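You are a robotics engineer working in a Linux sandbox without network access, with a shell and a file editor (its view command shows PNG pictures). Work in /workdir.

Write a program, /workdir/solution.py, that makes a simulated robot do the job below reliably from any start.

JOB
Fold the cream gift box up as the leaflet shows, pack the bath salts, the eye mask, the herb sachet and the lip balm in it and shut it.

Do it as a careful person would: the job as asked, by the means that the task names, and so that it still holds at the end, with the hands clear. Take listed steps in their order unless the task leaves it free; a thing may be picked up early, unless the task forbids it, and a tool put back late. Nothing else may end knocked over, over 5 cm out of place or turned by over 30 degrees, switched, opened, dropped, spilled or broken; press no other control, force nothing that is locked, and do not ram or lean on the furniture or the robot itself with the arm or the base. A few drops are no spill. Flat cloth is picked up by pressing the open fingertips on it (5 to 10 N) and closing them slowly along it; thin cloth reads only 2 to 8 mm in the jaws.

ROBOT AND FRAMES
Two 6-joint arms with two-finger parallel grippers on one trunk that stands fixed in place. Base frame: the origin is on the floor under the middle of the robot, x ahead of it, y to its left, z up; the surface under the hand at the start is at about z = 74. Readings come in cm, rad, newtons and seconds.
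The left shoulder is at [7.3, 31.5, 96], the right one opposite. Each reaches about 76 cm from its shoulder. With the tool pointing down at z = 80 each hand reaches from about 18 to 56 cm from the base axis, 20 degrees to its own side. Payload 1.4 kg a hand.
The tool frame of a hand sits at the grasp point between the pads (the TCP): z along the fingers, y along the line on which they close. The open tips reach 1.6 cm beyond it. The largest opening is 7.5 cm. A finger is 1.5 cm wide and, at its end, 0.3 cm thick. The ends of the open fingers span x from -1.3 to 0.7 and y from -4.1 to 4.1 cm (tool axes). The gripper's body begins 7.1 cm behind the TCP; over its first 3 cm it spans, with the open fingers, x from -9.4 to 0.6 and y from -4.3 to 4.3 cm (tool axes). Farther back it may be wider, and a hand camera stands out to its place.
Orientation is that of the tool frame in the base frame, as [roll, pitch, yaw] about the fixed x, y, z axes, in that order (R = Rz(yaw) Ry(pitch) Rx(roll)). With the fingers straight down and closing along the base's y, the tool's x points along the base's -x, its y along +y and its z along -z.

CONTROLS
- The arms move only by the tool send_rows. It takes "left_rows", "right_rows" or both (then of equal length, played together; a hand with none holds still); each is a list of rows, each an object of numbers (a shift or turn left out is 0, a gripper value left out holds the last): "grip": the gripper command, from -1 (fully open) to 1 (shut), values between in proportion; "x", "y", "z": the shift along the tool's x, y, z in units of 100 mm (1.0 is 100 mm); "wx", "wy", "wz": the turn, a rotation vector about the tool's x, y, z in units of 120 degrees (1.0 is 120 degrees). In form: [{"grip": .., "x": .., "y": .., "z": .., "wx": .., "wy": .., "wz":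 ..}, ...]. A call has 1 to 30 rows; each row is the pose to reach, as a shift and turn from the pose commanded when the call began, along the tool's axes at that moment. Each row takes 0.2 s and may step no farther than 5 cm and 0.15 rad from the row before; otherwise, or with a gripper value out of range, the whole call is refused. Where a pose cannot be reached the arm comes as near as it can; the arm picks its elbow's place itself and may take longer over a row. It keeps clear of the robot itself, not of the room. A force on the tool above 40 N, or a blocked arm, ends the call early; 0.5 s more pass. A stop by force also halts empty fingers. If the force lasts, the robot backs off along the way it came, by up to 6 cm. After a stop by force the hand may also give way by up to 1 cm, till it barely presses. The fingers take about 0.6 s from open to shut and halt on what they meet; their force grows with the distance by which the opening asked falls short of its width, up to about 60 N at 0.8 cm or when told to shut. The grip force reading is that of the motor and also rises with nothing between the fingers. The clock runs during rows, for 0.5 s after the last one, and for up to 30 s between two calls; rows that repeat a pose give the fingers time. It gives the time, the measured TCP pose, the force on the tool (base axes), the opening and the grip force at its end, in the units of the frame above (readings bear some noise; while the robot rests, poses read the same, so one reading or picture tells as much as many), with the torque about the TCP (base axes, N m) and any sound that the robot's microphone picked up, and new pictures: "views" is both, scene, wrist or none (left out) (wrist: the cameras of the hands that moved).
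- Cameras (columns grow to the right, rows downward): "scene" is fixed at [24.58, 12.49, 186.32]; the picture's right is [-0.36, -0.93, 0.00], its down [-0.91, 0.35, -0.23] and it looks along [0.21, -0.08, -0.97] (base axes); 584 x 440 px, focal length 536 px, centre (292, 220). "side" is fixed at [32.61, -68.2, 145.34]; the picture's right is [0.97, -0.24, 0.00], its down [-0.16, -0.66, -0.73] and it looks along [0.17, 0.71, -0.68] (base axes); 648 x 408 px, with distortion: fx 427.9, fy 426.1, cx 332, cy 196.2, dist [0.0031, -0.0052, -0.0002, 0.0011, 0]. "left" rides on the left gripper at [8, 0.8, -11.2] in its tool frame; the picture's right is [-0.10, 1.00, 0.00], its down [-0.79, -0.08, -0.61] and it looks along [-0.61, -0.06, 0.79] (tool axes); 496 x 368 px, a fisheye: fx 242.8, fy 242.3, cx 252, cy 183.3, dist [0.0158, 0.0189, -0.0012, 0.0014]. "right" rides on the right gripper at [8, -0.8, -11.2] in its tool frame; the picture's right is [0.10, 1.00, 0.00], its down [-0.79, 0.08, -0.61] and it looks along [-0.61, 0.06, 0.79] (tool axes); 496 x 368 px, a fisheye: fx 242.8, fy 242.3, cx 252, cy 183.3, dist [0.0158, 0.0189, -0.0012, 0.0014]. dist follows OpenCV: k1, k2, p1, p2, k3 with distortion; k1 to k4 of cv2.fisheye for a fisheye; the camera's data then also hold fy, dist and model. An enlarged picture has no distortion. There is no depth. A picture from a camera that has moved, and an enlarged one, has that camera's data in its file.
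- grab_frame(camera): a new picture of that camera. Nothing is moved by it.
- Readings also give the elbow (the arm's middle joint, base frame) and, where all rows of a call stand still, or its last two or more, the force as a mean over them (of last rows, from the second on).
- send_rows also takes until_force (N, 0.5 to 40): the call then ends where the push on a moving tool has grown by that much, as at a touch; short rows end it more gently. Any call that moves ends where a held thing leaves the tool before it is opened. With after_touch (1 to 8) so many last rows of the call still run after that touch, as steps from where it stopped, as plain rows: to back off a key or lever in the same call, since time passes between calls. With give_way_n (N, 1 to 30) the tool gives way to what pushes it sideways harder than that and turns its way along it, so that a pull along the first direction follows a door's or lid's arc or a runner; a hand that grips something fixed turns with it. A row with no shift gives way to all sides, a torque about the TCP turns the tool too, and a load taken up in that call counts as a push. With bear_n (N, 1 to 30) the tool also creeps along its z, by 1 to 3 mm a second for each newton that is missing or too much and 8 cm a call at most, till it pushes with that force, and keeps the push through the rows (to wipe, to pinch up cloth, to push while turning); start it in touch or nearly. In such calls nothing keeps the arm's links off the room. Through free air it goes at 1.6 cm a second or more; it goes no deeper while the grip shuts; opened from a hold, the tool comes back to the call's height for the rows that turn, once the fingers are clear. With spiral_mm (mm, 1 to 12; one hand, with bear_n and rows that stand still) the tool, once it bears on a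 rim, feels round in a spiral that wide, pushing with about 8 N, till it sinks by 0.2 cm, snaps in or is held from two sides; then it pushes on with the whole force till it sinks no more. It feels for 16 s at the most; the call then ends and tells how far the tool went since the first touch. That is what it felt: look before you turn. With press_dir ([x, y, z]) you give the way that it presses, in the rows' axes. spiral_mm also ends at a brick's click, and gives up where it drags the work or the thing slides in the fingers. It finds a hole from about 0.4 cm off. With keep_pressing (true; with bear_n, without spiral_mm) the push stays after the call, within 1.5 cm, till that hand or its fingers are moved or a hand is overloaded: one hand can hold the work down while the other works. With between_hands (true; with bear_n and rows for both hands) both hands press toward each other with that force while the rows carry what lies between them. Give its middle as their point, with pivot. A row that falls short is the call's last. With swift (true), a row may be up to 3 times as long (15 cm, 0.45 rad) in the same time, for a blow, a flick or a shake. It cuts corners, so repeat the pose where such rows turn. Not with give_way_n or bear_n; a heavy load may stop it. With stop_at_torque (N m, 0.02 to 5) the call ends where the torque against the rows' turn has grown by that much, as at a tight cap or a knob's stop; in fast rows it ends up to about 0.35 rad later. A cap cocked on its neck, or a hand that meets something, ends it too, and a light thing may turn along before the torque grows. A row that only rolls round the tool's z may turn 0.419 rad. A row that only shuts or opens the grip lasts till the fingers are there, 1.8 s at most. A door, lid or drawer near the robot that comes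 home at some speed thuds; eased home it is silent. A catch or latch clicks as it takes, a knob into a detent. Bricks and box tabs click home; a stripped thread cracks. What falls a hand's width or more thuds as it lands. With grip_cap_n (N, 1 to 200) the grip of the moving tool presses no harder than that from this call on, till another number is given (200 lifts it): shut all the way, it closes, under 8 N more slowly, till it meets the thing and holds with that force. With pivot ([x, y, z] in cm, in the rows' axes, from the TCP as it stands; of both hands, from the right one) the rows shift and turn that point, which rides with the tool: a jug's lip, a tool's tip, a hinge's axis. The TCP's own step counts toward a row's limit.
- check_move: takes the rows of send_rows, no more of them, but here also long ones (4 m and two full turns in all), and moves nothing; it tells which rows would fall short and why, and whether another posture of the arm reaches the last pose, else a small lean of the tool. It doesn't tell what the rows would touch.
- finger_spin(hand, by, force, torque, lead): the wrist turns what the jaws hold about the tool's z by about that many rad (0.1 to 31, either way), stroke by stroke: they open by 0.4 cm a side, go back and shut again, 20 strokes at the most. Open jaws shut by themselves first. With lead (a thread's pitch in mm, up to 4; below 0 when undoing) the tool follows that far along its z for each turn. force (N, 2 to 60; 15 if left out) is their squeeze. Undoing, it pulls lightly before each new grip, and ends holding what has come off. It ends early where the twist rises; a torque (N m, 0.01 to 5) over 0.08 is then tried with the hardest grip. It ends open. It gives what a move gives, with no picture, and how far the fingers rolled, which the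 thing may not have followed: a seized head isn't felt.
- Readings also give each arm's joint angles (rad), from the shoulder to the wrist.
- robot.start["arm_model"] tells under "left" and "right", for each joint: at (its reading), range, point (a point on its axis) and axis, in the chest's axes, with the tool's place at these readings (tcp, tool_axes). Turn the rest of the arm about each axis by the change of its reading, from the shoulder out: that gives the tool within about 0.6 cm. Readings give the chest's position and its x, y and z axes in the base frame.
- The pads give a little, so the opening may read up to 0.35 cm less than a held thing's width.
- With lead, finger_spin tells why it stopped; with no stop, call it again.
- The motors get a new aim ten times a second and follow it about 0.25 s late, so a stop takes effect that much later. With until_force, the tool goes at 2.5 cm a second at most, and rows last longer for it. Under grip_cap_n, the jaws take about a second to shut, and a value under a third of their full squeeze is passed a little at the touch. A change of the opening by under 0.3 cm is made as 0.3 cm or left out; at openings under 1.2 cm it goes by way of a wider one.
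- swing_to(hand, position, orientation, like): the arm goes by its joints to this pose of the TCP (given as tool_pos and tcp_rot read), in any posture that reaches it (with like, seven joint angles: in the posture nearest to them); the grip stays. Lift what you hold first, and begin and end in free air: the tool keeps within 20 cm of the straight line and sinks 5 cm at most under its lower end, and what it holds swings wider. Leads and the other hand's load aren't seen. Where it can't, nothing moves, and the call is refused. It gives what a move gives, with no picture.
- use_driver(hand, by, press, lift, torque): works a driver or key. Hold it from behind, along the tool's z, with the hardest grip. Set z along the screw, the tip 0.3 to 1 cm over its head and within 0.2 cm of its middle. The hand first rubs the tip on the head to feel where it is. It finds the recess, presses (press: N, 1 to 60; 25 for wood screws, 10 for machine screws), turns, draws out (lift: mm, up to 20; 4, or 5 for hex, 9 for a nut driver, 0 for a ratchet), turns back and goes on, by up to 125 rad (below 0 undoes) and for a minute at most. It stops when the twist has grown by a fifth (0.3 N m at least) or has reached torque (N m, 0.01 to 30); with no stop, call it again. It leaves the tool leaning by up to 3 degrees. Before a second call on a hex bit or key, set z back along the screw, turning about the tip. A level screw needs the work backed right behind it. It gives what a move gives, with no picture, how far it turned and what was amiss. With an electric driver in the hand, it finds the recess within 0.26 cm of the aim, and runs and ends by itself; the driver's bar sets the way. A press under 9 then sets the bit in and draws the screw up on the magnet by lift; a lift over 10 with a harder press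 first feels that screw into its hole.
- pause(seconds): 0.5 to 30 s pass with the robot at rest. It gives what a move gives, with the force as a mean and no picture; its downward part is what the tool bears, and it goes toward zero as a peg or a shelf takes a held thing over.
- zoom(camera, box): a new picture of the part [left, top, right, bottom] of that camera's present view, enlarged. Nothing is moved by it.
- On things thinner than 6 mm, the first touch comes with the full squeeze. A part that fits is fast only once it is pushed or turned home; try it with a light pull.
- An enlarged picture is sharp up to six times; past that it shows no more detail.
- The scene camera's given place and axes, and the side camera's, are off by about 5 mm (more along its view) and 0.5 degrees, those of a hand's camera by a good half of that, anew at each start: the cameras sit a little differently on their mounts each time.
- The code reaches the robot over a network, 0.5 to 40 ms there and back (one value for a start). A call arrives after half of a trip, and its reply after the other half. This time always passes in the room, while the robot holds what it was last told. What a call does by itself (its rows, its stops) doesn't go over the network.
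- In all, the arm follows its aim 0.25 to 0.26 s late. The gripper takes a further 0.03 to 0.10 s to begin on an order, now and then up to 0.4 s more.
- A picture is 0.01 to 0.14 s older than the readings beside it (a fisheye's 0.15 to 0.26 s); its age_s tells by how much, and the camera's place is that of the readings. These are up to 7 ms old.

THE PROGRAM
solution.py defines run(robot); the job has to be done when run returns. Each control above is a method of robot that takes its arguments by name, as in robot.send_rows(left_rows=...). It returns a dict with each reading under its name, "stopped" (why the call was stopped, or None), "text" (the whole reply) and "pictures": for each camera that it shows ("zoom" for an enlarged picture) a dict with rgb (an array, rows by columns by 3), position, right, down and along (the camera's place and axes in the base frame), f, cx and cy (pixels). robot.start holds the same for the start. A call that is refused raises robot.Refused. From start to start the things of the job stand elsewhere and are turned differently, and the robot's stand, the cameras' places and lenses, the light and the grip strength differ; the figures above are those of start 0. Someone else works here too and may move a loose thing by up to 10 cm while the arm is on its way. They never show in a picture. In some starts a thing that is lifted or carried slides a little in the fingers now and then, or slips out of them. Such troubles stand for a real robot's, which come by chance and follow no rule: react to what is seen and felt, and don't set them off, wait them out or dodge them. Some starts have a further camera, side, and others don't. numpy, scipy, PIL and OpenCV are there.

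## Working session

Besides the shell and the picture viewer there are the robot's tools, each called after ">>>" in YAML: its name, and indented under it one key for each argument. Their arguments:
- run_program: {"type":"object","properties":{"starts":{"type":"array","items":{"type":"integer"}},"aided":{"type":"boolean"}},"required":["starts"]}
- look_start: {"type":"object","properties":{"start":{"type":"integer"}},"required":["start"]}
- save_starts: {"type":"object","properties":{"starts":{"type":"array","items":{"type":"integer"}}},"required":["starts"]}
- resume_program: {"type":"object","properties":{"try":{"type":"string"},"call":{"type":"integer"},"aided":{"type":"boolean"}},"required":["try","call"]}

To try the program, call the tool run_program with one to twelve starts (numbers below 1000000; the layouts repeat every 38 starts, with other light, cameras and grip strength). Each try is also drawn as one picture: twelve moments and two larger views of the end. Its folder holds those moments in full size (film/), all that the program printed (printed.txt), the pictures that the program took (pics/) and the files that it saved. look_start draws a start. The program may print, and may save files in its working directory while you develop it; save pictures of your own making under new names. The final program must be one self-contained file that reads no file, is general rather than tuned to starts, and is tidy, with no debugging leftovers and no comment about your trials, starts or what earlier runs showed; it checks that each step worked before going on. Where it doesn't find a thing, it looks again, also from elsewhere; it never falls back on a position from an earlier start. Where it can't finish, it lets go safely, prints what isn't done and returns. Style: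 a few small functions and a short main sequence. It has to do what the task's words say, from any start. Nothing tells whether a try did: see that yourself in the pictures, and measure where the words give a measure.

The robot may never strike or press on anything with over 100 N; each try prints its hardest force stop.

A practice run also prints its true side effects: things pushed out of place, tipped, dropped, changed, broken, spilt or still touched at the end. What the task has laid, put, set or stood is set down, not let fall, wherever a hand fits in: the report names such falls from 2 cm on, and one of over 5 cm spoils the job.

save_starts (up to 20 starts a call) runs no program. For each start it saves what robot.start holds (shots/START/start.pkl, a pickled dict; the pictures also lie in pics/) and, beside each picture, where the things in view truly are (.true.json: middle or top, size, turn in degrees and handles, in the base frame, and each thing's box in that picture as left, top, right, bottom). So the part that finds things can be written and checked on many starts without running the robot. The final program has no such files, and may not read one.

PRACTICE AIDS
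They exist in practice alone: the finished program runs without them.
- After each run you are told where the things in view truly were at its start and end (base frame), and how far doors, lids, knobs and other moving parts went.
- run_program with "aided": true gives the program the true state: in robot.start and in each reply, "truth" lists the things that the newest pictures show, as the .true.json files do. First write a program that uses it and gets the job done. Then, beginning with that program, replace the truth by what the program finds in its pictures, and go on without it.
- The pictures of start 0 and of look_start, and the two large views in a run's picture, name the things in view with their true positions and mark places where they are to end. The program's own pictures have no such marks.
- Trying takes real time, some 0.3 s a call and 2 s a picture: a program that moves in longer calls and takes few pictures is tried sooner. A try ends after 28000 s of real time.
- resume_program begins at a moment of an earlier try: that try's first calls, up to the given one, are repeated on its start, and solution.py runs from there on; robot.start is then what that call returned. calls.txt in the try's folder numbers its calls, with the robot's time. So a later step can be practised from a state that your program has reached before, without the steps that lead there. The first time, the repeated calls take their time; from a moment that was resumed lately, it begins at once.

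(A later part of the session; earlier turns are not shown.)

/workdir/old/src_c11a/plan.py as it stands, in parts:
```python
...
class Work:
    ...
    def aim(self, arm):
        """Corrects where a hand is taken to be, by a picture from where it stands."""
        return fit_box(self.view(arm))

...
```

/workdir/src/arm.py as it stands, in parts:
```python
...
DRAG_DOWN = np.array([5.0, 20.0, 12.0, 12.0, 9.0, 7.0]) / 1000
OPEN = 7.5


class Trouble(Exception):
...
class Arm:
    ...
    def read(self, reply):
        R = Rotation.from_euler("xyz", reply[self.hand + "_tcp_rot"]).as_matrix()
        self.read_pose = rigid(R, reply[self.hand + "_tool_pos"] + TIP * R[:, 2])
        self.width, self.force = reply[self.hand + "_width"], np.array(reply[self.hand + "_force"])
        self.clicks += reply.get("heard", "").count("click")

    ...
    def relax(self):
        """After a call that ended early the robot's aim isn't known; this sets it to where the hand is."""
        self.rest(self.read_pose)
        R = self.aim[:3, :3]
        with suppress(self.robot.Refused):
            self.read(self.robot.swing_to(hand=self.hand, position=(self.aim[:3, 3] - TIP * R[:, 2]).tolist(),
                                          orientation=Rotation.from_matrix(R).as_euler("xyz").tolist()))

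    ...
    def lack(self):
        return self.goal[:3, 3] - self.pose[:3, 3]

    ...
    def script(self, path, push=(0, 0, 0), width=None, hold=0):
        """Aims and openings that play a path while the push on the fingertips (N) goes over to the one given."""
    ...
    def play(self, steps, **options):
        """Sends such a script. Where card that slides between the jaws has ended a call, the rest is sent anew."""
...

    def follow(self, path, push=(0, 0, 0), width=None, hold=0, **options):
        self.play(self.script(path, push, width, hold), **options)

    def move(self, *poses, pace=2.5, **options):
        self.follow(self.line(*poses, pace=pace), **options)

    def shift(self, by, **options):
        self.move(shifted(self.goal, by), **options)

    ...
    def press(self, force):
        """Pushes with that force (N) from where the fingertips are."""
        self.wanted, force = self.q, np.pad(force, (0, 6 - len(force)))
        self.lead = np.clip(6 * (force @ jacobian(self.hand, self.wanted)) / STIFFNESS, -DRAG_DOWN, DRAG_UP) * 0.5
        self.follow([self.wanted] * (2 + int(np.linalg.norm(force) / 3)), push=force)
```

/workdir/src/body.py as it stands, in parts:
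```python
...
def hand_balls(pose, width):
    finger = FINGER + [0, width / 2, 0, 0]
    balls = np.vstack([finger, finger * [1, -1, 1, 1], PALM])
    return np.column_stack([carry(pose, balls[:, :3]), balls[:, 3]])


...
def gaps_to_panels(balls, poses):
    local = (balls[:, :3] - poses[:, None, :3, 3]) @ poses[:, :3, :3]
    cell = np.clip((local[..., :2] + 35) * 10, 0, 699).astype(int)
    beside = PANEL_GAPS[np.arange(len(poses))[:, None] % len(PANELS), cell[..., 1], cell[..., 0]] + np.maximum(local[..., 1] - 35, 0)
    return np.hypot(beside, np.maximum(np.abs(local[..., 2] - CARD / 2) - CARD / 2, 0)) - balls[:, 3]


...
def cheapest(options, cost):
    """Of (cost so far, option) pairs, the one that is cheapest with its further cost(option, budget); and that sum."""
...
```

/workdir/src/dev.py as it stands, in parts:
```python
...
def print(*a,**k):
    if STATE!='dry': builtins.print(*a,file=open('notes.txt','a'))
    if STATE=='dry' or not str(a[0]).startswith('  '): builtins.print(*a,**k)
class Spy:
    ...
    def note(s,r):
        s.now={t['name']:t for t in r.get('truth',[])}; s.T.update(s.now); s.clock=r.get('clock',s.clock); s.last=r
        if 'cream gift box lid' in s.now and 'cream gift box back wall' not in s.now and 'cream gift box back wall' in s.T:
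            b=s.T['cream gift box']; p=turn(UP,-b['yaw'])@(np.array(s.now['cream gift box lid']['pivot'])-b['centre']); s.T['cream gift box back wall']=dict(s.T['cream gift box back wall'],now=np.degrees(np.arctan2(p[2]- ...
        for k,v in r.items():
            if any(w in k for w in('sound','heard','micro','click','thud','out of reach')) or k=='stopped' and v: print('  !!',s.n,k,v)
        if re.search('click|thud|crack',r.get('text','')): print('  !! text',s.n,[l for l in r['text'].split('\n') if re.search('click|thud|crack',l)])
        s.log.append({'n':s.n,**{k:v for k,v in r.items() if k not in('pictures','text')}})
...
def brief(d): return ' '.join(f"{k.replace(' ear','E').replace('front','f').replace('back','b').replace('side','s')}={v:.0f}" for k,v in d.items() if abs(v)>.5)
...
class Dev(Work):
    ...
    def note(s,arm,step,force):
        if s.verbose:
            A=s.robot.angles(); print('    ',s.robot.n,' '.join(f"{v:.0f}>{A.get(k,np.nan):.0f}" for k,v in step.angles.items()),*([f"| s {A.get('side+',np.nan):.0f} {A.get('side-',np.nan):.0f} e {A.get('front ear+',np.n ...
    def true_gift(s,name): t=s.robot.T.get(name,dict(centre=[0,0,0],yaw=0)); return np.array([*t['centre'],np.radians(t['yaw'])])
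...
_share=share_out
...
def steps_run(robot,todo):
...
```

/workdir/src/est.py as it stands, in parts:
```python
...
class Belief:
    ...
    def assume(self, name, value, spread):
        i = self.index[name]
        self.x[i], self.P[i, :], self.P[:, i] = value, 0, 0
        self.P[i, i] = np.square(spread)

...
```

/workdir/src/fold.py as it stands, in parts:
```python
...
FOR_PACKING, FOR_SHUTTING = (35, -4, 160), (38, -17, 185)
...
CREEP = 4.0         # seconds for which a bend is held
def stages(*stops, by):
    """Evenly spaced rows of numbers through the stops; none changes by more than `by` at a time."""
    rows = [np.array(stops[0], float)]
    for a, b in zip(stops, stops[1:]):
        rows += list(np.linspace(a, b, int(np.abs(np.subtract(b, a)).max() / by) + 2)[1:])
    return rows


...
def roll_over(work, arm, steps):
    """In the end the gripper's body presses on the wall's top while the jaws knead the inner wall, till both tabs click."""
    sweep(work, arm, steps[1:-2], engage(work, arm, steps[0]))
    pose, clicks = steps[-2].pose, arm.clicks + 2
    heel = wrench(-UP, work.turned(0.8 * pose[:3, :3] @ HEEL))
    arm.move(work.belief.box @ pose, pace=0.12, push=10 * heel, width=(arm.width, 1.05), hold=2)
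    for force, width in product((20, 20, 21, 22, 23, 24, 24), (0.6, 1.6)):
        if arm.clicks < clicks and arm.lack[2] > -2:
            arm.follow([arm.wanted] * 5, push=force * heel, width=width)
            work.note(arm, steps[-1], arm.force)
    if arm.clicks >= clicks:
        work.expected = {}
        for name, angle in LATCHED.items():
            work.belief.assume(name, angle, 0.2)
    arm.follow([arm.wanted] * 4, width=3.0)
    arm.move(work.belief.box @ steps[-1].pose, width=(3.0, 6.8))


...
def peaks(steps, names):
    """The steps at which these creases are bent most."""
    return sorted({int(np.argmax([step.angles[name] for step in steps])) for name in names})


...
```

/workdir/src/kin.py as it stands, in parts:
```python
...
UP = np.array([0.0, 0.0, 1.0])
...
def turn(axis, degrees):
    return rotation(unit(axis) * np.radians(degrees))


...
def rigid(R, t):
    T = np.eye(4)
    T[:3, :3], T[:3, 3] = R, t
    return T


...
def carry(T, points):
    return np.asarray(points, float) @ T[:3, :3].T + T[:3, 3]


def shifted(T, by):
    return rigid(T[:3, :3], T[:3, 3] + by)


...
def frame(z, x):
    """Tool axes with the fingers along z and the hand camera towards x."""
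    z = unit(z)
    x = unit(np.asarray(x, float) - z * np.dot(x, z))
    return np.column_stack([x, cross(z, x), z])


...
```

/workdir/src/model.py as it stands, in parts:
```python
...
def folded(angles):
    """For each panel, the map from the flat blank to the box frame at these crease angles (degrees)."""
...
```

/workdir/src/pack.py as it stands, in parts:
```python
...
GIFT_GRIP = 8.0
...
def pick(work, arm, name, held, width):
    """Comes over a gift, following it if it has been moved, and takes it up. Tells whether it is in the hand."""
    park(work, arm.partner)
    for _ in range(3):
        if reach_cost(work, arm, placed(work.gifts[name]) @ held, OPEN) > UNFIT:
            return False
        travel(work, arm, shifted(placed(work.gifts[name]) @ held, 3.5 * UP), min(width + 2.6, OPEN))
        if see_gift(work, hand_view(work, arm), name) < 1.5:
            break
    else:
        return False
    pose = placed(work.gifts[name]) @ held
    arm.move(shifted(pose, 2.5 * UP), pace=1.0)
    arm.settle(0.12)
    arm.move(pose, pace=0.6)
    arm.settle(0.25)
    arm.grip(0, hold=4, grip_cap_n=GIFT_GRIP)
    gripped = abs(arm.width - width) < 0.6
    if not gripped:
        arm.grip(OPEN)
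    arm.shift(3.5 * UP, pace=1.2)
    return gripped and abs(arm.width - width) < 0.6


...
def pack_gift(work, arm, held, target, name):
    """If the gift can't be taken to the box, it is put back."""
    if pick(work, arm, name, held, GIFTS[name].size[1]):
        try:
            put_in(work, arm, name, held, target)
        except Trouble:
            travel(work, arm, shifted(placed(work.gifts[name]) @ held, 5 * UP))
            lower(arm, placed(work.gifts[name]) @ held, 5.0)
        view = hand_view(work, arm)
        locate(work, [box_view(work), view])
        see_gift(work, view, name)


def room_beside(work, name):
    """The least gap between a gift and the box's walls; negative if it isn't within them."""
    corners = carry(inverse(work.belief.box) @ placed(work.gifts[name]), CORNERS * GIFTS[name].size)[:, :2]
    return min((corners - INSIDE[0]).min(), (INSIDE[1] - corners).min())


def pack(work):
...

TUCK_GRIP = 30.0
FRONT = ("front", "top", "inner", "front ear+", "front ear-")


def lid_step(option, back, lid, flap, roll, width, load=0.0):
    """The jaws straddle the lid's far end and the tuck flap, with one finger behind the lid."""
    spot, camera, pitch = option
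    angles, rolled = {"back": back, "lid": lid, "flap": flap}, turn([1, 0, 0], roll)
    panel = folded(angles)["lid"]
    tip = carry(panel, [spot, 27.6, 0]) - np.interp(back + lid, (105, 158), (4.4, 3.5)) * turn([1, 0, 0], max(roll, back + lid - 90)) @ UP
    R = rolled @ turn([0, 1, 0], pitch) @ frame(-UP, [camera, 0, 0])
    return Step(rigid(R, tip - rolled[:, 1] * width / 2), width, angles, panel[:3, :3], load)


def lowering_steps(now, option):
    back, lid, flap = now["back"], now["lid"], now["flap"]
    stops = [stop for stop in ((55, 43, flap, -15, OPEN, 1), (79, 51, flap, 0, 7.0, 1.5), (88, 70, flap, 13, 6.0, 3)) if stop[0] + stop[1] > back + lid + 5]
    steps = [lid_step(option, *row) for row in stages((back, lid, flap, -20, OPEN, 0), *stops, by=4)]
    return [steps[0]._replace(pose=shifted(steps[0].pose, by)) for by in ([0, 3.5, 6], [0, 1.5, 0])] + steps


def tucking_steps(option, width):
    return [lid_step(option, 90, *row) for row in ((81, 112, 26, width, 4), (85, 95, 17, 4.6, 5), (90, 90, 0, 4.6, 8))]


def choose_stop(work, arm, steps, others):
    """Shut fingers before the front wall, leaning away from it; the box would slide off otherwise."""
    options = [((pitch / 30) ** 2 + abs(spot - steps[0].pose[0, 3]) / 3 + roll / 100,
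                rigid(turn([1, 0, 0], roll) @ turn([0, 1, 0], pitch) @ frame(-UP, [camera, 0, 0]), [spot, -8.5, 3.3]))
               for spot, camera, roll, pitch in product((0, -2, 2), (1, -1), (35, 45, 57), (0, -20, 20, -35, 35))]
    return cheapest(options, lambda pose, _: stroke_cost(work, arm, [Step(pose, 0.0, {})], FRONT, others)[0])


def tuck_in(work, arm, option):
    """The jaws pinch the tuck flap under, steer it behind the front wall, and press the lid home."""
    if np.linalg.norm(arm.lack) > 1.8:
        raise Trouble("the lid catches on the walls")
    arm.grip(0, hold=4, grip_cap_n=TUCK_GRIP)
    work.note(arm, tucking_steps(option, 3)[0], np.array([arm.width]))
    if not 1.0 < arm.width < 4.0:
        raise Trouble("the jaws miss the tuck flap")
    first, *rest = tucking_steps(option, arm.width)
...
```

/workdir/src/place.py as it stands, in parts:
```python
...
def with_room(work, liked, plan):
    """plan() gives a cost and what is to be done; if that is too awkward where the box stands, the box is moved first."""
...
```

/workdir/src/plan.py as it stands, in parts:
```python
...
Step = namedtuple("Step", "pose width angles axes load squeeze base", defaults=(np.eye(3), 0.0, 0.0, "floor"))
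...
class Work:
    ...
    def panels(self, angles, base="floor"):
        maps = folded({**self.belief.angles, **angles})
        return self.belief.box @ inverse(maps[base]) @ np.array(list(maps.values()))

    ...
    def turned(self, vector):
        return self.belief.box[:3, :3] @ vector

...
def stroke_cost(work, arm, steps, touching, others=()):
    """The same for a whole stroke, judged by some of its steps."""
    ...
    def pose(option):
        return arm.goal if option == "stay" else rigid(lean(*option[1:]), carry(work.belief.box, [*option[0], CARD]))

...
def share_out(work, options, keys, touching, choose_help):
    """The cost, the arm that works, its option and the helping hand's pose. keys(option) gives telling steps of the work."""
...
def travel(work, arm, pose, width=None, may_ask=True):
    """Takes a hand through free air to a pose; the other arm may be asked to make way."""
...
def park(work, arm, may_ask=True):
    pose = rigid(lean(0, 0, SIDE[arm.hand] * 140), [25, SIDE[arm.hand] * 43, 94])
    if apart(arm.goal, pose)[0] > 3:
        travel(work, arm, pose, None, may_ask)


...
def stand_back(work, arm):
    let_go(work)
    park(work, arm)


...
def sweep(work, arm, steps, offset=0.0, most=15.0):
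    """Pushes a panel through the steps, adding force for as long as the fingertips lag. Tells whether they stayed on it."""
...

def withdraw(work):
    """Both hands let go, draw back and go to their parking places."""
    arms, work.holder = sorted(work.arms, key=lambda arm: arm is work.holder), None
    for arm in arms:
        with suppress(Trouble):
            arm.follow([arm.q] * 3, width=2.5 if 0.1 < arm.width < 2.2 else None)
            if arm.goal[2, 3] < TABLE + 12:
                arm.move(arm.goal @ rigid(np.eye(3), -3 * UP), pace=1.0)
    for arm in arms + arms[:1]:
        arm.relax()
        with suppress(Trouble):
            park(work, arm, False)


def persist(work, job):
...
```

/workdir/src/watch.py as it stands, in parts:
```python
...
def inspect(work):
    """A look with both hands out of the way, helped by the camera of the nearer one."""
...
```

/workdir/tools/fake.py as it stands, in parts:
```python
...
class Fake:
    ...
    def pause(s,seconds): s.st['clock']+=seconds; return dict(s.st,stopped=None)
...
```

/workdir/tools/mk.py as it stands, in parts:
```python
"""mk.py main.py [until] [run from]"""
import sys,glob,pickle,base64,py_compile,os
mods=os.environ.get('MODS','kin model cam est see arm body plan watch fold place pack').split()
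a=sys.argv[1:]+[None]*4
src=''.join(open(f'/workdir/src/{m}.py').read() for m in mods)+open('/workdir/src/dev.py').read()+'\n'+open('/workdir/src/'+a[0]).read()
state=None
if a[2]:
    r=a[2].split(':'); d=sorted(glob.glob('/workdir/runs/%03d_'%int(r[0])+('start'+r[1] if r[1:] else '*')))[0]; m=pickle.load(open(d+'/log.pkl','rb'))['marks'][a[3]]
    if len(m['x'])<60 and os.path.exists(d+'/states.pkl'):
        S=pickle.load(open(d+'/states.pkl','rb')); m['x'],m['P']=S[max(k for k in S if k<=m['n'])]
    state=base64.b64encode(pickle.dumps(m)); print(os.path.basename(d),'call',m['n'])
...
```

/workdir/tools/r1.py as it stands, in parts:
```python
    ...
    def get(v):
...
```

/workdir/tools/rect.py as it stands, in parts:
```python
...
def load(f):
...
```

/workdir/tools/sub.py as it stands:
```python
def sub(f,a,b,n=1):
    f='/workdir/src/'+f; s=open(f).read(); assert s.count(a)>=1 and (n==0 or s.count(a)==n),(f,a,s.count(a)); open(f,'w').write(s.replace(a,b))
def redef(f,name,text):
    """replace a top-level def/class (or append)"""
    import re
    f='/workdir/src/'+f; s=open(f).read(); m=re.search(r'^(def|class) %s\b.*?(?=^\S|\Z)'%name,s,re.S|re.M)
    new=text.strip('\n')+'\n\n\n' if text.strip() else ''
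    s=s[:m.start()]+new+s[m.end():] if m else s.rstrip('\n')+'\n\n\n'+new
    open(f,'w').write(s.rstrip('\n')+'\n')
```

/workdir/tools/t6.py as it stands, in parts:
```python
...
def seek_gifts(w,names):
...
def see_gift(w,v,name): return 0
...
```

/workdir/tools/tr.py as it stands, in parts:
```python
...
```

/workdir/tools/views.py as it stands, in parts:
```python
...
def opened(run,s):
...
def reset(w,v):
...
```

```bash
cd /workdir && export OMP_NUM_THREADS=1 OPENBLAS_NUM_THREADS=1 && python3 - <<'E'
exec(open('/workdir/tools/sub.py').read())
sub('fold.py','arm.lack[2] > -2:','np.linalg.norm(arm.lack) < 2:')
sub('pack.py','''        see_gift(work, view, name)


def room''','''        see_gift(work, view, name)
        if room_beside(work, name) < -0.5:
            seek_gifts(work, [name])


def room''')
s=open('/workdir/src/pack.py').read()
s=s[:s.index('TUCK_GRIP = 30.0')]+'''FRONT = ("front", "top", "inner", "front ear+", "front ear-")
PINCH = 0.6         # the opening that folds the tuck flap flat against the lid
TUCKED = 104        # the angle at which it then stays


def lid_step(option, back, lid, flap, reach, roll, width, load=0.0):
    """The jaws straddle the lid's far end and the tuck flap; one finger reaches so far down behind the lid."""
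    spot, camera, pitch = option
    angles, rolled = {"back": back, "lid": lid, "flap": flap}, turn([1, 0, 0], roll)
    panel = folded(angles)["lid"]
    tip = carry(panel, [spot, 27.6, 0]) - reach * turn([1, 0, 0], max(roll, back + lid - 90)) @ UP
    R = rolled @ turn([0, 1, 0], pitch) @ frame(-UP, [camera, 0, 0])
    return Step(rigid(R, tip - rolled[:, 1] * width / 2), width, angles, panel[:3, :3], load)


def shutting_steps(now, option):
    """The way to the lid, the push that stands it up, the pinch with its pull on the back wall, and the push that lowers it.
    In that last one the finger slides outward, which keeps the back wall upright."""
    back, lid, flap = now["back"], now["lid"], now["flap"]
    start, more = (back, lid, flap, 3.9, np.clip(back + lid - 120, -20, 5), OPEN, 0), max(back + lid - 95, 0)
    up = [start, (62 + more, 38, flap, 3.7, more - 20, OPEN, 1)]
    pinch = [up[-1], (62 + more, 38, 172, 3.7, more + 10, PINCH, 0), (92, 33, 172, 3.7, 35, PINCH, 0), (88, 40, TUCKED, 3.8, 8, 5.4, 1)]
    down = [pinch[-1], (90, 62, TUCKED, 2.7, 0, 4.6, 2), (90, 78, TUCKED, 2.3, -6, 3.8, 4), (90, 91, TUCKED, 2.0, -10, 3.2, 6)]
    if back + lid > 125:
        up, pinch, down = [start], [start], [start] + [stop for stop in down if stop[0] + stop[1] > min(back + lid, 175)]
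    first = lid_step(option, *start)
    way_in = [first._replace(pose=shifted(first.pose, up * UP - out * first.axes[:, 2] + out * max(first.axes[2, 2], 0) * UP))
              for out, up in ((3.5, 6), (1.8, 0))]
    return way_in, *([lid_step(option, *row) for row in stages(*stops, by=by)] for stops, by in ((up, 8), (pinch, 12), (down, 4)))


def choose_stop(work, arm, steps, others):
    """Shut fingers before the front wall, leaning away from it; the box would slide off otherwise."""
    options = [((pitch / 30) ** 2 + abs(spot - steps[0].pose[0, 3]) / 3 + roll / 100,
                rigid(turn([1, 0, 0], roll) @ turn([0, 1, 0], pitch) @ frame(-UP, [camera, 0, 0]), [spot, -8.5, 3.3]))
               for spot, camera, roll, pitch in product((0, -2, 2), (1, -1), (35, 45, 57), (0, -20, 20, -35, 35))]
    return cheapest(options, lambda pose, _: stroke_cost(work, arm, [Step(pose, 0.0, {})], FRONT, others)[0])


def pinch_flap(work, arm, steps):
    """Folds the tuck flap under, so that it passes behind the front wall, and pulls the back wall upright."""
    poses, shut = [work.belief.box @ step.pose for step in steps], [k for k, step in enumerate(steps) if step.width < PINCH + 0.01]
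    arm.move(*poses[1:shut[0] + 1], pace=1.0, width=(OPEN, PINCH), hold=4)
    work.note(arm, steps[shut[0]], np.array([arm.width]))
    if not PINCH + 0.05 < arm.width < 1.6:
        raise Trouble("the jaws miss the tuck flap")
    work.expected["flap"] = TUCKED
    arm.move(*poses[shut[0] + 1:shut[-1] + 1], pace=1.0)
    work.robot.pause(seconds=CREEP)
    work.note(arm, steps[shut[-1]], np.array([arm.width]))
    arm.move(*poses[shut[-1] + 1:], pace=1.0, width=(PINCH, steps[-1].width))


def shut(work):
    def keys(option):
        way_in, up, pinch, down = shutting_steps(work.belief.angles, option)
        return down[::-4] + pinch[::-3] + way_in + up[::3]

    options = [((pitch / 25) ** 2 + abs(spot) / 10, (spot, camera, pitch)) for spot, camera, pitch in product((0, -2, 2), (1, -1), (0, 12, -12, 24, -24))]
    arm, option, stop = with_room(work, FOR_SHUTTING, lambda: share_out(work, options, keys, ("lid", "flap", *FRONT), choose_stop))
    stand_back(work, arm)
    travel(work, arm.partner, work.belief.box @ shifted(stop, [0, -1.5, 0]), 0)
    aim(work, arm.partner)
    arm.partner.move(work.belief.box @ stop, pace=0.5)
    travel(work, arm, work.belief.box @ shutting_steps(work.belief.angles, option)[0][0].pose, OPEN)
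    aim(work, arm)
    way_in, up, pinch, down = shutting_steps(work.belief.angles, option)
    arm.move(*[work.belief.box @ step.pose for step in way_in + up], pace=1.2)
    if len(pinch) > 1:
        work.expected = {"back": 42, "lid": 35}
        pinch_flap(work, arm, pinch)
    sweep(work, arm, down)
    if arm.lack[2] > -1.2:
        arm.press(work.turned([0, -4, -11]))
        work.robot.pause(seconds=CREEP)
        work.note(arm, down[-1], arm.force)
        work.expected = {"back": 88, "lid": 92, "flap": TUCKED}
    arm.follow([arm.q] * 3)
    arm.shift(8 * UP)
    inspect(work)
    if work.belief.angles["back"] + work.belief.angles["lid"] < 172:
        raise Trouble("the lid doesn't stay shut")
'''
open('/workdir/src/pack.py','w').write(s)
redef('plan.py','withdraw','''
def withdraw(work):
    """Both hands let go, draw back and go to their parking places."""
    arms, work.holder = sorted(work.arms, key=lambda arm: arm is work.holder), None
    for arm in arms:
        if gaps_to_panels(hand_balls(arm.pose, arm.width), work.panels({})).min() < 5:
            with suppress(Trouble):
                arm.follow([arm.q] * 3, width=arm.width + 2.3 if 0.1 < arm.width < 2.2 else None, grip_cap_n=200)
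                arm.move(arm.goal @ rigid(np.eye(3), -4 * UP), pace=1.0)
            arm.relax()
    for arm in arms + arms[:1]:
        with suppress(Trouble):
            park(work, arm, False)
''')
E
cat > src/m2.py <<'E'
TODO=[('pack',pack),('shut',shut)]
def run(robot):
    global ONCE
    ONCE=True; steps_run(robot,TODO)
E
cat > /tmp/d1.py <<'E'
exec(open('/workdir/tools/views.py').read())
w,V=opened(84,'49'); reset(w,w.L['marks']['pack']); print(w.belief['box'],w.edge,brief(w.belief.angles))
def keys(option):
    way_in, up, pinch, down = shutting_steps(w.belief.angles, option)
    return down[::-4] + pinch[::-3] + way_in + up[::3]
options = [((pitch / 25) ** 2 + abs(spot) / 10, (spot, camera, pitch)) for spot, camera, pitch in product((0, -2, 2), (1, -1), (0, 12, -12, 24, -24))]
w.things=w.things[:0]; w.edge=10
for yaw in (150,165,180,195,210):
    print(yaw)
    for x in (32,36,40,44):
        r=[]
        for y in range(-28,5,4):
            w.belief.assume('box',[x,y,74,np.radians(yaw)],1); c,a,*_=_share(w, options, keys, ("lid", "flap", *FRONT), choose_stop); r.append('%4.1f%s'%(c,a.hand[0]) if c<99 else '  -  ')
        print(x,*r)
E
time python3 /tmp/d1.py
```

```text
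[ 37.29 -10.16  73.91   3.13] 18.79999999999997 f=90 top=56 inner=103 b=20 lid=28 flap=82 s+=88 fE+=86 bE+=83 wing+=89 s-=88 fE-=86 bE-=81 wing-=92
150
32  1.7r  2.2r   -     -     -     -     -     -     -  
36  1.6r  1.9r  7.8r   -     -     -     -     -     -  
40  1.9r  2.3r  2.7r   -     -     -     -     -     -  
44  3.2r  2.8r  3.4r   -     -     -     -     -     -  
165
32  0.9r  1.1r  1.1r  1.6r   -   12.8r   -     -     -  
36  1.0r  1.1r  1.1r  1.7r  2.1r   -     -     -     -  
40  1.6r  1.2r  1.3r  1.8r  2.2r   -     -     -     -  
44  1.7r  1.8r  2.3r  2.2r  2.8r   -     -     -     -  
180
32  1.1r  1.0r  0.9r  1.1r  1.2r  1.9r  2.9r   -     -  
36  1.1r  1.1r  1.1r  1.1r  1.3r  1.8r  2.2r   -     -  
40  1.2r  1.2r  1.1r  1.1r  1.6r  1.8r  2.4r   -     -  
44  1.5r  1.2r  1.2r  1.3r  1.8r  1.8r  2.9r   -     -  
195
32  1.8r  1.5r  1.5r  1.5r  1.6r  1.6r  1.9r   -     -  
36  1.9r  1.3r  1.1r  1.1r  1.1r  1.1r  1.6r  2.0r  2.6r
40  1.9r  1.8r  1.4r  1.2r  1.2r  1.2r  1.8r  1.8r  2.7r
44  2.2r  2.0r  1.9r  1.5r  1.3r  1.5r  1.8r  2.0r   -  
210
32 11.4r  2.7r  2.1r  1.9r  1.9r  1.9r  1.9r  2.2r  3.9r
36  3.1r  2.4r  2.3r  2.0r  1.7r  1.6r  1.6r  1.6r  2.3r
40   -    2.8r  2.0r  1.9r  1.9r  1.7r  1.6r  1.5r  1.9r
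44   -     -    4.1r  2.3r  2.2r  2.0r  2.0r  2.0r  2.0r
real	2m36.307s
user	2m36.137s
sys	0m0.104s
```

```bash
cd /workdir && python3 - <<'E'
exec(open('/workdir/tools/sub.py').read())
sub('arm.py','''    def follow(self, path, push=(0, 0, 0), width=None, hold=0, **options):
        self.play(self.script(path, push, width, hold), **options)
''','''    def follow(self, path, push=(0, 0, 0), width=None, hold=0, squeeze=FULL_SQUEEZE):
        self.play(self.script(path, push, width, hold), **({} if width is None else {"grip_cap_n": squeeze}))
''')
sub('arm.py','OPEN = 7.5\n','OPEN = 7.5\nFULL_SQUEEZE = 200\n')
sub('plan.py',', grip_cap_n=200)',')')
sub('pack.py',', grip_cap_n=200)',')')
sub('pack.py','grip_cap_n=GIFT_GRIP','squeeze=GIFT_GRIP')
E
export OMP_NUM_THREADS=1 OPENBLAS_NUM_THREADS=1; cat > /tmp/fix.py <<'E'
def FIX(w,e,n):
    e=dict(e)
    if e.get('flap',0)>60 and e['back']<60: e.update(back=16,lid=27,flap=78)
    return e
E
P="$(cat /tmp/fix.py)" python3 tools/r1.py 84:49 84:38; python3 tools/mk.py m2.py shut 84:49 pack
```

```text
084_start49 err 0.13 max 0.30 yaw 0.2 share [0.98 0.96] low [] [] | 495 b=29(29) flap=1(-2) lid=32(33) wing-=81(89) | 536:1.0 -0.5 -0.3 -0.1 -1 | 561:0.6 0.3 -0.5 -0.4 -1 | 571:0.8 -0.3 -0.3 -0.4 -0 | 596:0.3 1.6 -0.3 -1.0 1 | 606:0.7 -0.3 -0.2 -0.6 -0 | 629:0.8 0.4 -0.5 0.0 -1 | 631:0.9 -0.4 -0.0 -0.3 0 | 653:1.3 -0.3 -0.3 1.1 -1
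084_start38 err 1.11 max 1.64 yaw 0.4 share [0.98 0.91] low [] [371] | 562:0.8 -1.4 -1.6 -0.3 -0 | 587:0.3 0.3 -2.0 -1.6 1 | 597:0.8 -1.1 -1.7 -0.3 -0 | 622:0.1 None | 632:0.6 -0.5 -2.0 -0.3 -1 | 634:0.6 -0.6 -2.0 -0.2 -0 | 659:0.7 -0.8 -1.0 0.3 -1 | 661:0.9 -1.3 -1.5 -0.3 -1
all 0.62 0.32 [0.98 0.94]
084_start49 call 653
```

>>> resume_program:
  try: "084_start49"
  call: 653
  aided: true

```text
start 49: the program ran to its end; ended at 1162 s after 9 calls; force stops 1, the hardest at 50 N; side effects: gift box front is still touched; gift box lid is still touched; gift box flap is still touched; picture: runs/085_start49/film.png
truly, at the start (base frame, cm): cream gift box middle [33.0, -10.9, 74.1], turned 165.0 degrees; bath salts middle [34.1, 39.1, 76.2], turned -174.0 degrees; cream gift box inside top [33.0, -11.1, 74.3], turned 165.0 degrees; eye mask middle [34.0, 31.5, 76.1], turned -179.0 degrees; herb sachet middle [34.8, 16.3, 76.1], turned 180.0 degrees; lip balm middle [34.8, 23.9, 76.2], turned -173.0 degrees; cream gift box right front ear middle [25.1, 2.1, 74.1], turned to -0.0 degrees (shut 90.0, open 0.0); cream gift box front wall middle [35.8, -0.9, 74.1], turned to -0.0 degrees (shut 90.0, open 0.0); cream gift box wall top middle [36.5, 1.8, 74.1], turned to -0.0 degrees (shut 90.0, open 0.0); cream gift box inner wall middle [37.2, 4.4, 74.1], turned to 0.0 degrees (shut 90.0, open 0.0); cream gift box right side middle [22.3, -8.0, 74.1], turned to -0.0 degrees (shut 90.0, open 0.0); gift board middle [34.6, 27.7, 74.6], turned -177.0 degrees; cream gift box left front ear middle [46.5, -3.7, 74.1], turned to -0.0 degrees (shut 90.0, open 0.0); cream gift box right back ear middle [19.6, -18.0, 74.1], turned to 0.0 degrees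 (shut 90.0, open 0.0); cream gift box left side middle [43.8, -13.9, 74.1], turned to 0.0 degrees (shut 90.0, open 0.0); cream gift box back wall middle [30.3, -21.0, 74.1], turned to -0.0 degrees (shut 90.0, open 0.0)
truly, at the end (base frame, cm): cream gift box middle [37.2, -9.1, 74.2], turned 180.0 degrees; bath salts middle [33.4, -12.4, 75.3], turned 179.0 degrees; cream gift box inside top [37.2, -9.3, 74.3], turned 180.0 degrees; eye mask middle [33.3, -6.4, 75.2], turned 180.0 degrees; herb sachet middle [40.2, -12.7, 75.2], turned 179.0 degrees; lip balm middle [41.1, -6.5, 75.3], turned 179.0 degrees; cream gift box lid flap middle [37.2, -17.6, 91.4], turned to 118.0 degrees (shut 90.0, open 0.0); cream gift box wall top middle [37.3, -1.5, 79.1], turned to 80.7 degrees (shut 90.0, open 0.0); cream gift box front wall middle [37.3, -1.2, 76.6], turned to 89.5 degrees (shut 90.0, open 0.0); cream gift box inner wall middle [37.3, -1.9, 76.7], turned to 98.3 degrees (shut 90.0, open 0.0); cream gift box left front ear middle [43.1, -1.6, 76.7], turned to 89.9 degrees (shut 90.0, open 0.0); cream gift box lid middle [37.2, -19.9, 85.1], turned to 48.4 degrees (shut 90.0, open 0.0); cream gift box right front ear middle [31.5, -1.5, 76.7], turned to 89.7 degrees (shut 90.0, open 0.0); cream gift box right lid wing middle [28.9, -17.9, 85.3], turned to 88.1 degrees (shut 90.0, open 0.0); cream gift box left lid wing middle [45.4, -18.1, 85.3], turned to 88.5 degrees (shut 90.0, open 0.0); cream gift box left side middle [46.0, -9.2, 76.6], turned to 88.6 degrees (shut 90.0, open 0.0)
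truly, parts that move: cream gift box right front ear turns from 90 (shut) to 0 (open) degrees: -0 at the start, -5 to 154.3 on the way, 89.7 at the end; cream gift box front wall turns from 90 (shut) to 0 (open) degrees: -0 at the start, -0.3 to 90.6 on the way, 89.5 at the end; cream gift box wall top turns from 90 (shut) to 0 (open) degrees: -0 at the start, -0.2 to 81.6 on the way, 80.7 at the end; cream gift box inner wall turns from 90 (shut) to 0 (open) degrees: 0 at the start, 0 to 123.3 on the way, 98.3 at the end; cream gift box right side turns from 90 (shut) to 0 (open) degrees: -0 at the start, -0 to 136.9 on the way, 88.7 at the end; cream gift box left front ear turns from 90 (shut) to 0 (open) degrees: -0 at the start, -9.2 to 141.9 on the way, 89.9 at the end; cream gift box right back ear turns from 90 (shut) to 0 (open) degrees: 0 at the start, -5 to 149.5 on the way, 86.7 at the end; cream gift box left side turns from 90 (shut) to 0 (open) degrees: 0 at the start, 0 to 139 on the way, 88.6 at the end
TROUBLE the jaws miss the tuck flap
== trouble 662 t=1162
```

```bash
cd /workdir && cut -c1-200 runs/085_start49/notes.txt; python3 tools/tr.py 85 49 650 700 b,lid,flap,w+,w- 0; ls runs/085_start49/film
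```

```text
  plan 1.7 at [ 37.22 -10.03 179.73] right (0, 1, 12) pin [ 0.  -8.5] [-0.   -0.84  0.54] [1. 0. 0.] 0.8s
  locate 656 [0.99, 0.99] moved 0.0 left [-0.04  0.01  0.13] off 0.0 -0.2 -0.2 
  locate 660 [0.99, 0.96] moved 0.0 right [0.12 0.03 0.17] off 0.1 -0.2 -0.2 
     662 62>nan 38>48 172>118 [-0.13  8.24 15.31] lack [ 0.13 -0.11  0.06] F [3.8]
TROUBLE the jaws miss the tuck flap
== trouble 662 t=1162
  == real 26 cpu 3 [ 37.26 -10.04 179.85] off 0.1 -0.9 -0.2 b=16(46) flap=78(118) lid=32(48) | fE+=90 f=90 top=81 inner=98 s+=89 fE-=90 bE+=87 s-=89 b=46 flap=118 lid=48 wing-=88 wing+=88 bE-=81
654 [16. nan 78. nan nan] [37.2 -9.8 74.1] 180.0 0 F [-5.3, 2.7, 4.0] [-0.3, 0.7, 0.6] 0.0 2.52
00_0s.png
01_34s.png
02_85s.png
03_133s.png
04_185s.png
05_264s.png
06_377s.png
07_527s.png
08_738s.png
09_871s.png
10_1049s.png
11_1162s.png
```

```bash
cd /workdir && python3 - <<'E'
import pickle
L=pickle.load(open('runs/085_start49/log.pkl','rb'))['log']
for r in L[-4:]: print({k:v for k,v in r.items() if k.startswith('right_') and k[6:] in('width','finger_force','force','tcp_rot') or k in('n','clock','stopped')})
E
tail -n 2 runs/085_start49/calls.txt | cut -c1-300; python3 -c "
import cv2
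im=cv2.imread('/workdir/runs/085_start49/film.png'); print(im.shape); h=im.shape[0]; cv2.imwrite('/tmp/m.png',im[int(h*.58):])"
```

```text
{'n': 659, 'stopped': None}
{'n': 660, 'stopped': None}
{'n': 661, 'stopped': None, 'clock': 1159.6, 'right_tcp_rot': [2.786, 0.174, 3.032], 'right_force': [-1.3, -1.3, -0.5], 'right_width': 7.52, 'right_finger_force': 0.1}
{'n': 662, 'stopped': None, 'clock': 1162.5, 'right_tcp_rot': [-2.971, 0.21, 3.137], 'right_force': [-3.6, -3.1, 0.5], 'right_width': 3.84, 'right_finger_force': 50.8}
661 1159.6 s send_rows
662 1162.5 s send_rows
(1000, 1280, 3)
```

View /tmp/m.png

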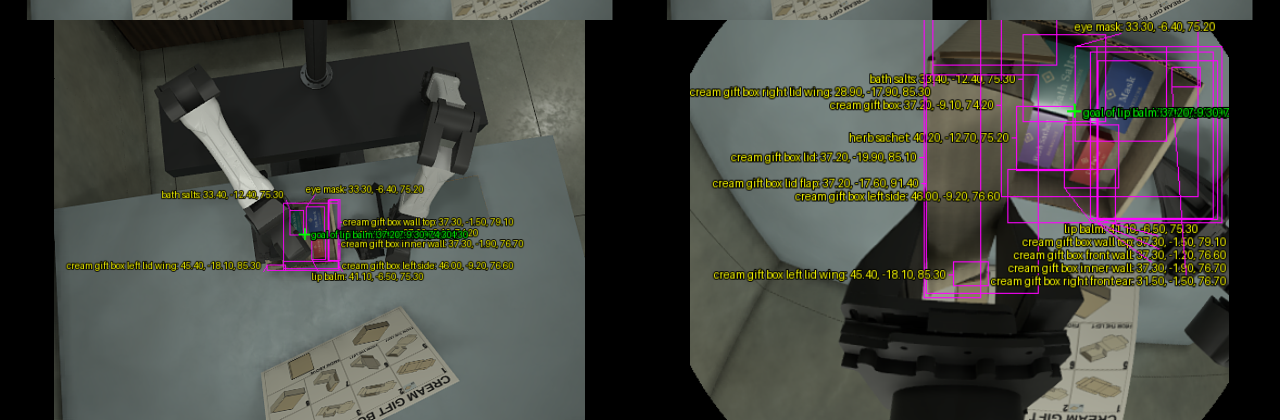

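```bash
cd /workdir && python3 - <<'E'
exec(open('/workdir/tools/sub.py').read())
sub('pack.py','''(back, lid, flap, 3.9, np.clip(back + lid - 120, -20, 5), OPEN, 0), max(back + lid - 95, 0)
    up = [start, (62 + more, 38, flap, 3.7, more - 20, OPEN, 1)]
    pinch = [up[-1], (62 + more, 38, 172, 3.7, more + 10, PINCH, 0), (92, 33, 172, 3.7, 35, PINCH, 0), (88, 40, TUCKED, 3.8, 8, 5.4, 1)]
    down = [pinch[-1], (90, 62, TUCKED, 2.7, 0, 4.6, 2),''','''(back, lid, flap, 4.2, np.clip(back + lid - 135, -20, 0), OPEN, 0)
    up = [start, (68, 51, flap, 5.0, -20, OPEN, 1)]
    pinch = [up[-1], (72, 45, 172, 4.8, 24, PINCH, 0), (92, 33, 172, 4.8, 35, PINCH, 0), (88, 40, TUCKED, 4.4, 8, 5.8, 1)]
    down = [pinch[-1], (90, 62, TUCKED, 2.9, 0, 4.8, 2),''')
sub('pack.py','start, more = ','start = ')
sub('pack.py','if back + lid > 125:','if back + lid > 120:')
sub('pack.py','''    if len(pinch) > 1:
''','''    work.note(arm, up[-1], arm.force)
    if len(pinch) > 1:
''')
E
python3 tools/mk.py m2.py shut 84:49 pack
```

```text
084_start49 call 653
```

>>> resume_program:
  try: "084_start49"
  call: 653
  aided: true

```text
start 49: the program ran to its end; ended at 1233 s after 53 calls; force stops 0; side effects: none; picture: runs/086_start49/film.png
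truly, at the start (base frame, cm): cream gift box middle [33.0, -10.9, 74.1], turned 165.0 degrees; bath salts middle [34.1, 39.1, 76.2], turned -174.0 degrees; cream gift box inside top [33.0, -11.1, 74.3], turned 165.0 degrees; eye mask middle [34.0, 31.5, 76.1], turned -179.0 degrees; herb sachet middle [34.8, 16.3, 76.1], turned 180.0 degrees; lip balm middle [34.8, 23.9, 76.2], turned -173.0 degrees; cream gift box right front ear middle [25.1, 2.1, 74.1], turned to -0.0 degrees (shut 90.0, open 0.0); cream gift box front wall middle [35.8, -0.9, 74.1], turned to -0.0 degrees (shut 90.0, open 0.0); cream gift box wall top middle [36.5, 1.8, 74.1], turned to -0.0 degrees (shut 90.0, open 0.0); cream gift box inner wall middle [37.2, 4.4, 74.1], turned to 0.0 degrees (shut 90.0, open 0.0); cream gift box right side middle [22.3, -8.0, 74.1], turned to -0.0 degrees (shut 90.0, open 0.0); gift board middle [34.6, 27.7, 74.6], turned -177.0 degrees; cream gift box left front ear middle [46.5, -3.7, 74.1], turned to -0.0 degrees (shut 90.0, open 0.0); cream gift box right back ear middle [19.6, -18.0, 74.1], turned to 0.0 degrees (shut 90.0, open 0.0); cream gift box left side middle [43.8, -13.9, 74.1], turned to 0.0 degrees (shut 90.0, open 0.0); cream gift box back wall middle [30.3, -21.0, 74.1], turned to -0.0 degrees (shut 90.0, open 0.0)
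truly, at the end (base frame, cm): cream gift box middle [35.9, -9.1, 74.1], turned 176.0 degrees; bath salts middle [31.7, -10.7, 75.3], turned 175.0 degrees; herb sachet middle [38.8, -11.0, 75.2], turned -176.0 degrees; gift board middle [34.6, 27.7, 74.6], turned -177.0 degrees; cream gift box right back ear middle [29.5, -16.3, 76.5], turned to 89.5 degrees (shut 90.0, open 0.0); cream gift box back wall middle [35.3, -17.1, 76.6], turned to 87.5 degrees (shut 90.0, open 0.0); cream gift box left back ear middle [41.2, -17.1, 76.5], turned to 89.5 degrees (shut 90.0, open 0.0); cream gift box lid middle [35.8, -9.8, 79.4], turned to 89.4 degrees (shut 90.0, open 0.0); cream gift box right lid wing middle [27.6, -8.8, 77.6], turned to 88.5 degrees (shut 90.0, open 0.0); cream gift box right side middle [27.3, -8.5, 76.6], turned to 91.5 degrees (shut 90.0, open 0.0); cream gift box left lid wing middle [44.1, -10.0, 77.6], turned to 88.6 degrees (shut 90.0, open 0.0); cream gift box left side middle [44.4, -9.7, 76.6], turned to 91.6 degrees (shut 90.0, open 0.0); cream gift box lid flap middle [36.3, -2.8, 77.9], turned to 101.8 degrees (shut 90.0, open 0.0)
truly, parts that move: cream gift box right front ear turns from 90 (shut) to 0 (open) degrees: -0 at the start, -0 to 90.8 on the way, 89.6 at the end; cream gift box front wall turns from 90 (shut) to 0 (open) degrees: -0 at the start, -0 to 90.5 on the way, 89.5 at the end; cream gift box wall top turns from 90 (shut) to 0 (open) degrees: -0 at the start, -0 to 80.7 on the way, 80.7 at the end; cream gift box inner wall turns from 90 (shut) to 0 (open) degrees: 0 at the start, 0 to 98.4 on the way, 98.4 at the end; cream gift box right side turns from 90 (shut) to 0 (open) degrees: -0 at the start, -0 to 91.6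 on the way, 91.5 at the end; cream gift box left front ear turns from 90 (shut) to 0 (open) degrees: -0 at the start, -0 to -0 on the way, -0 at the end; cream gift box right back ear turns from 90 (shut) to 0 (open) degrees: 0 at the start, 0 to 89.5 on the way, 89.5 at the end; cream gift box left side turns from 90 (shut) to 0 (open) degrees: 0 at the start, 0 to 91.8 on the way, 91.6 at the end
== shut 706 t=1233
```

```bash
cd /workdir && cut -c1-200 runs/086_start49/notes.txt
```

```text
  plan 1.4 at [ 37.22 -10.03 179.73] right (0, 1, 12) pin [ 0.  -8.5] [-0.   -0.84  0.54] [1. 0. 0.] 0.8s
  locate 656 [0.99, 0.99] moved 0.0 left [-0.07  0.02  0.18] off 0.0 -0.2 -0.2 
  locate 660 [0.99, 0.98] moved 0.0 right [0.11 0.04 0.15] off 0.1 -0.2 -0.2 
     661 68>nan 51>65 78>78 [-0.18  1.95 14.63] lack [ 0.18 -0.34 -0.02] F [-3.5 -2.9 -0.8]
     662 72>nan 45>64 172>172 [-0.06  4.69 13.64] lack [0.06 0.06 0.02] F [0.8]
     664 92>nan 33>62 172>172 [-0.12  3.04 14.8 ] lack [ 0.12 -1.16 -1.65] F [0.8]
     666 88>nan 40>61 104>102 [ 0.18  0.59 13.4 ] lack [-0.18 -1.66 -0.48] F [0. 0. 1.]
     667 88>nan 40>61 104>102 [ 0.25  0.38 13.41] lack [-0.25 -1.45 -0.49] F [0.  1.1 3.8]
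     668 88>nan 44>61 104>102 [ 0.56  0.02 13.36] lack [-0.56 -1.77 -0.63] F [0.  2.2 5.9]
     669 88>nan 44>60 104>102 [ 0.72 -0.22 13.35] lack [-0.72 -1.53 -0.62] F [0.  2.8 7.5]
     670 89>nan 47>60 104>102 [ 0.82 -0.42 13.36] lack [-0.82 -2.   -0.89] F [0.  3.6 8.7]
     671 89>nan 47>60 104>102 [ 0.85 -0.52 13.33] lack [-0.85 -1.9  -0.87] F [-0.   3.8  9.6]
     672 89>nan 51>59 104>102 [ 0.89 -0.67 13.33] lack [-0.89 -2.42 -1.19] F [-0.   4.6 10.2]
     673 89>nan 51>59 104>102 [ 0.95 -0.86 13.31] lack [-0.95 -2.22 -1.17] F [-0.   4.7 10.8]
     674 89>nan 55>58 104>102 [ 0.95 -1.04 13.33] lack [-0.95 -2.68 -1.58] F [-0.   5.3 11.1]
     675 89>nan 55>58 104>102 [ 0.95 -1.23 13.3 ] lack [-0.95 -2.49 -1.55] F [-0.   5.2 11.5]
     676 90>nan 58>58 104>102 [ 0.93 -1.5  13.26] lack [-0.93 -2.83 -1.97] F [-0.   5.7 11.6]
     677 90>nan 58>58 104>102 [ 0.92 -1.66 13.22] lack [-0.92 -2.68 -1.93] F [-0.   5.5 11.9]
     678 90>nan 62>57 104>102 [ 0.92 -1.86 13.2 ] lack [-0.92 -3.06 -2.44] F [ 0.   5.9 11.9]
     679 90>nan 62>57 104>102 [ 0.9  -2.   13.17] lack [-0.9  -2.92 -2.41] F [ 0.   5.6 12.2]
     680 90>nan 65>57 104>102 [ 0.87 -2.09 13.18] lack [-0.87 -3.14 -2.91] F [ 0.   6.  12.5]
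     681 90>nan 65>56 104>102 [ 0.87 -2.21 13.16] lack [-0.87 -3.02 -2.89] F [-0.   5.6 12.8]
     682 90>nan 68>57 104>102 [ 0.84 -2.44 13.06] lack [-0.84 -3.07 -3.32] F [-0.   5.9 13. ]
     683 90>nan 68>57 104>102 [ 0.81 -2.72 13.01] lack [-0.81 -2.79 -3.26] F [ 0.   5.5 13.3]
     684 90>nan 72>57 104>102 [ 0.79 -3.13 12.72] lack [-0.79 -2.64 -3.53] F [-0.   5.7 13.6]
     685 90>nan 72>58 104>102 [ 0.75 -3.51 12.55] lack [-0.75 -2.25 -3.36] F [-0.   5.2 13.8]
     686 90>nan 75>82 104>102 [ 1.29 -6.81  7.29] lack [-1.29  0.83  1.31] F [-0.   5.3 14.2]
     687 90>nan 78>92 104>102 [ 2.09 -7.16  5.33] lack [-2.09  0.99  2.66] F [ 0.   3.3 11.8]
     688 90>nan 81>92 104>102 [ 2.03 -7.14  5.32] lack [-2.03  0.84  2.01] F [ 0.   1.7 10.2]
     689 90>nan 84>94 104>100 [ 2.   -7.01  5.39] lack [-2.    0.62  1.26] F [0.  0.2 9.3]
     690 90>nan 88>95 104>99 [ 2.   -6.88  5.46] lack [-2.    0.44  0.5 ] F [ 0.  -0.9  8.8]
     691 90>nan 91>95 104>99 [ 2.   -6.86  5.55] lack [-2.   0.4 -0.3] F [ 0.  -1.6  8.6]
     693 90>nan 91>92 104>103 [ 2.2  -7.32  5.58] lack [-0.2   0.46 -0.03] F [-1.9 -3.4 11.9]
  locate 701 [0.98] moved 2.0 off 0.3 -0.3 0.1 bE-=81(90)
  locate 701 [0.98] moved 0.3 off 0.1 -0.3 -0.2 flap=91(102) bE-=81(90)
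  locate 704 [0.97, 0.87] moved 0.1 right [-0.09  0.2   0.22] off 0.0 -0.2 -0.3 bE-=81(90)
  locate 704 [0.97, 0.99] moved 0.0 right [0.04 0.02 0.02] off 0.0 -0.2 -0.2 flap=91(102) bE-=81(90)
  locate 706 [0.98, 0.87] moved 0.1 right [-0.06  0.02  0.02] off -0.0 -0.2 -0.3 bE-=81(90)
  locate 706 [0.98, 0.99] moved 0.0 right [ 0.02 -0.01 -0.  ] off -0.0 -0.2 -0.2 flap=88(102) bE-=81(90)
  look 706 expected b=88 lid=92 flap=104 | off -0.0 -0.2 -0.2 b=86(88) flap=88(102) lid=90(89) bE-=81(90)
== shut 706 t=1233
  == real 147 cpu 16 [ 35.86  -9.31 175.8 ] off -0.0 -0.2 -0.2 flap=88(102) bE-=81(90) | fE+=90 f=90 top=81 inner=98 s+=92 fE-=90 bE+=90 s-=92 b=88 flap=102 lid=89 wing-=89 wing+=88 bE-=90
```

```bash
cd /workdir && python3 tools/tr.py 86 49 660 690 b,lid 3 | cut -c1-110; python3 - <<'E'
exec(open('/workdir/tools/sub.py').read())
redef('pack.py','shutting_steps','''
def shutting_steps(now, option):
    """The way to the lid, the push that stands it up, the pinch, and the push that lowers it. The finger slides outward
    all the while; this keeps the back wall ahead, so that the wings clear the ears."""
    back, lid, flap = now["back"], now["lid"], now["flap"]
    start = (back, lid, flap, np.interp(back + lid, (110, 170), (5.4, 2.5)), np.clip(back + lid - 135, -20, -5), OPEN, 0)
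    up = [start, (70, 49, flap, 4.6, -20, OPEN, 1)]
    pinch = [up[-1], (74, 45, 172, 4.5, 24, PINCH, 0), (78, 48, TUCKED, 4.0, 8, 5.8, 1)]
    down = [pinch[-1], (90, 62, TUCKED, 2.9, 0, 4.8, 2), (90, 78, TUCKED, 2.3, -6, 3.8, 4), (90, 91, TUCKED, 2.0, -10, 3.2, 6)]
    if back + lid > 120:
        up, pinch, down = [start], [start], [start] + [stop for stop in down if stop[0] + stop[1] > min(back + lid, 175)]
    first = lid_step(option, *start)
    way_in = [first._replace(pose=shifted(first.pose, np.maximum(-out * first.axes[:, 2], 0) + high * UP)) for out, high in ((3.5, 6), (1.8, 0))]
    return way_in, *([lid_step(option, *row) for row in stages(*stops, by=by)] for stops, by in ((up, 8), (pinch, 12), (down, 4)))
''')
redef('pack.py','pinch_flap','''
def pinch_flap(work, arm, steps):
    """Folds the tuck flap under, so that it passes behind the front wall."""
    poses, (flat,) = [work.belief.box @ step.pose for step in steps], peaks(steps, ["flap"])
    arm.move(*poses[1:flat + 1], pace=1.0, width=(OPEN, PINCH), hold=15)
    work.note(arm, steps[flat], np.array([arm.width]))
    if not PINCH + 0.05 < arm.width < 1.6:
        raise Trouble("the jaws miss the tuck flap")
    work.expected["flap"] = TUCKED
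    arm.move(*poses[flat + 1:], pace=1.0, width=(PINCH, steps[-1].width))
''')
sub('dev.py',"A=s.robot.angles(); print(","A=s.robot.angles(s.robot.T); print(")
E
python3 tools/mk.py m2.py shut 84:49 pack
```

```text
660 [16. 31.] [37.2 -9.8 74.1] 180.0 0 F None None None None
661 [16. 65.] [37.2 -9.3 74.1] 180.0 0 F [-2.5, 2.7, 2.2] [-3.5, -2.9, -0.8] 0.0 7.52
665 [16. 61.] [37.1 -9.1 74.1] 180.0 0 F [-2.6, 2.8, 3.2] [0.7, 0.2, 2.2] 0.0 5.8
675 [16. 58.] [36.6 -8.6 74.1] 176.0 0 F [-1.2, 5.4, 2.3] [1.2, -11.3, 15.4] 0.0 5.92
686 [16. 82.] [36.3 -8.8 74.1] 176.0 0 F [-1.9, 2.2, 1.9] [2.4, -0.1, 0.4] 0.0 5.76
687 [16. 92.] [35.9 -8.9 74.1] 176.0 0 F [-2.0, 2.6, 1.7] [5.2, 3.0, 2.1] 0.0 5.76
084_start49 call 653
```

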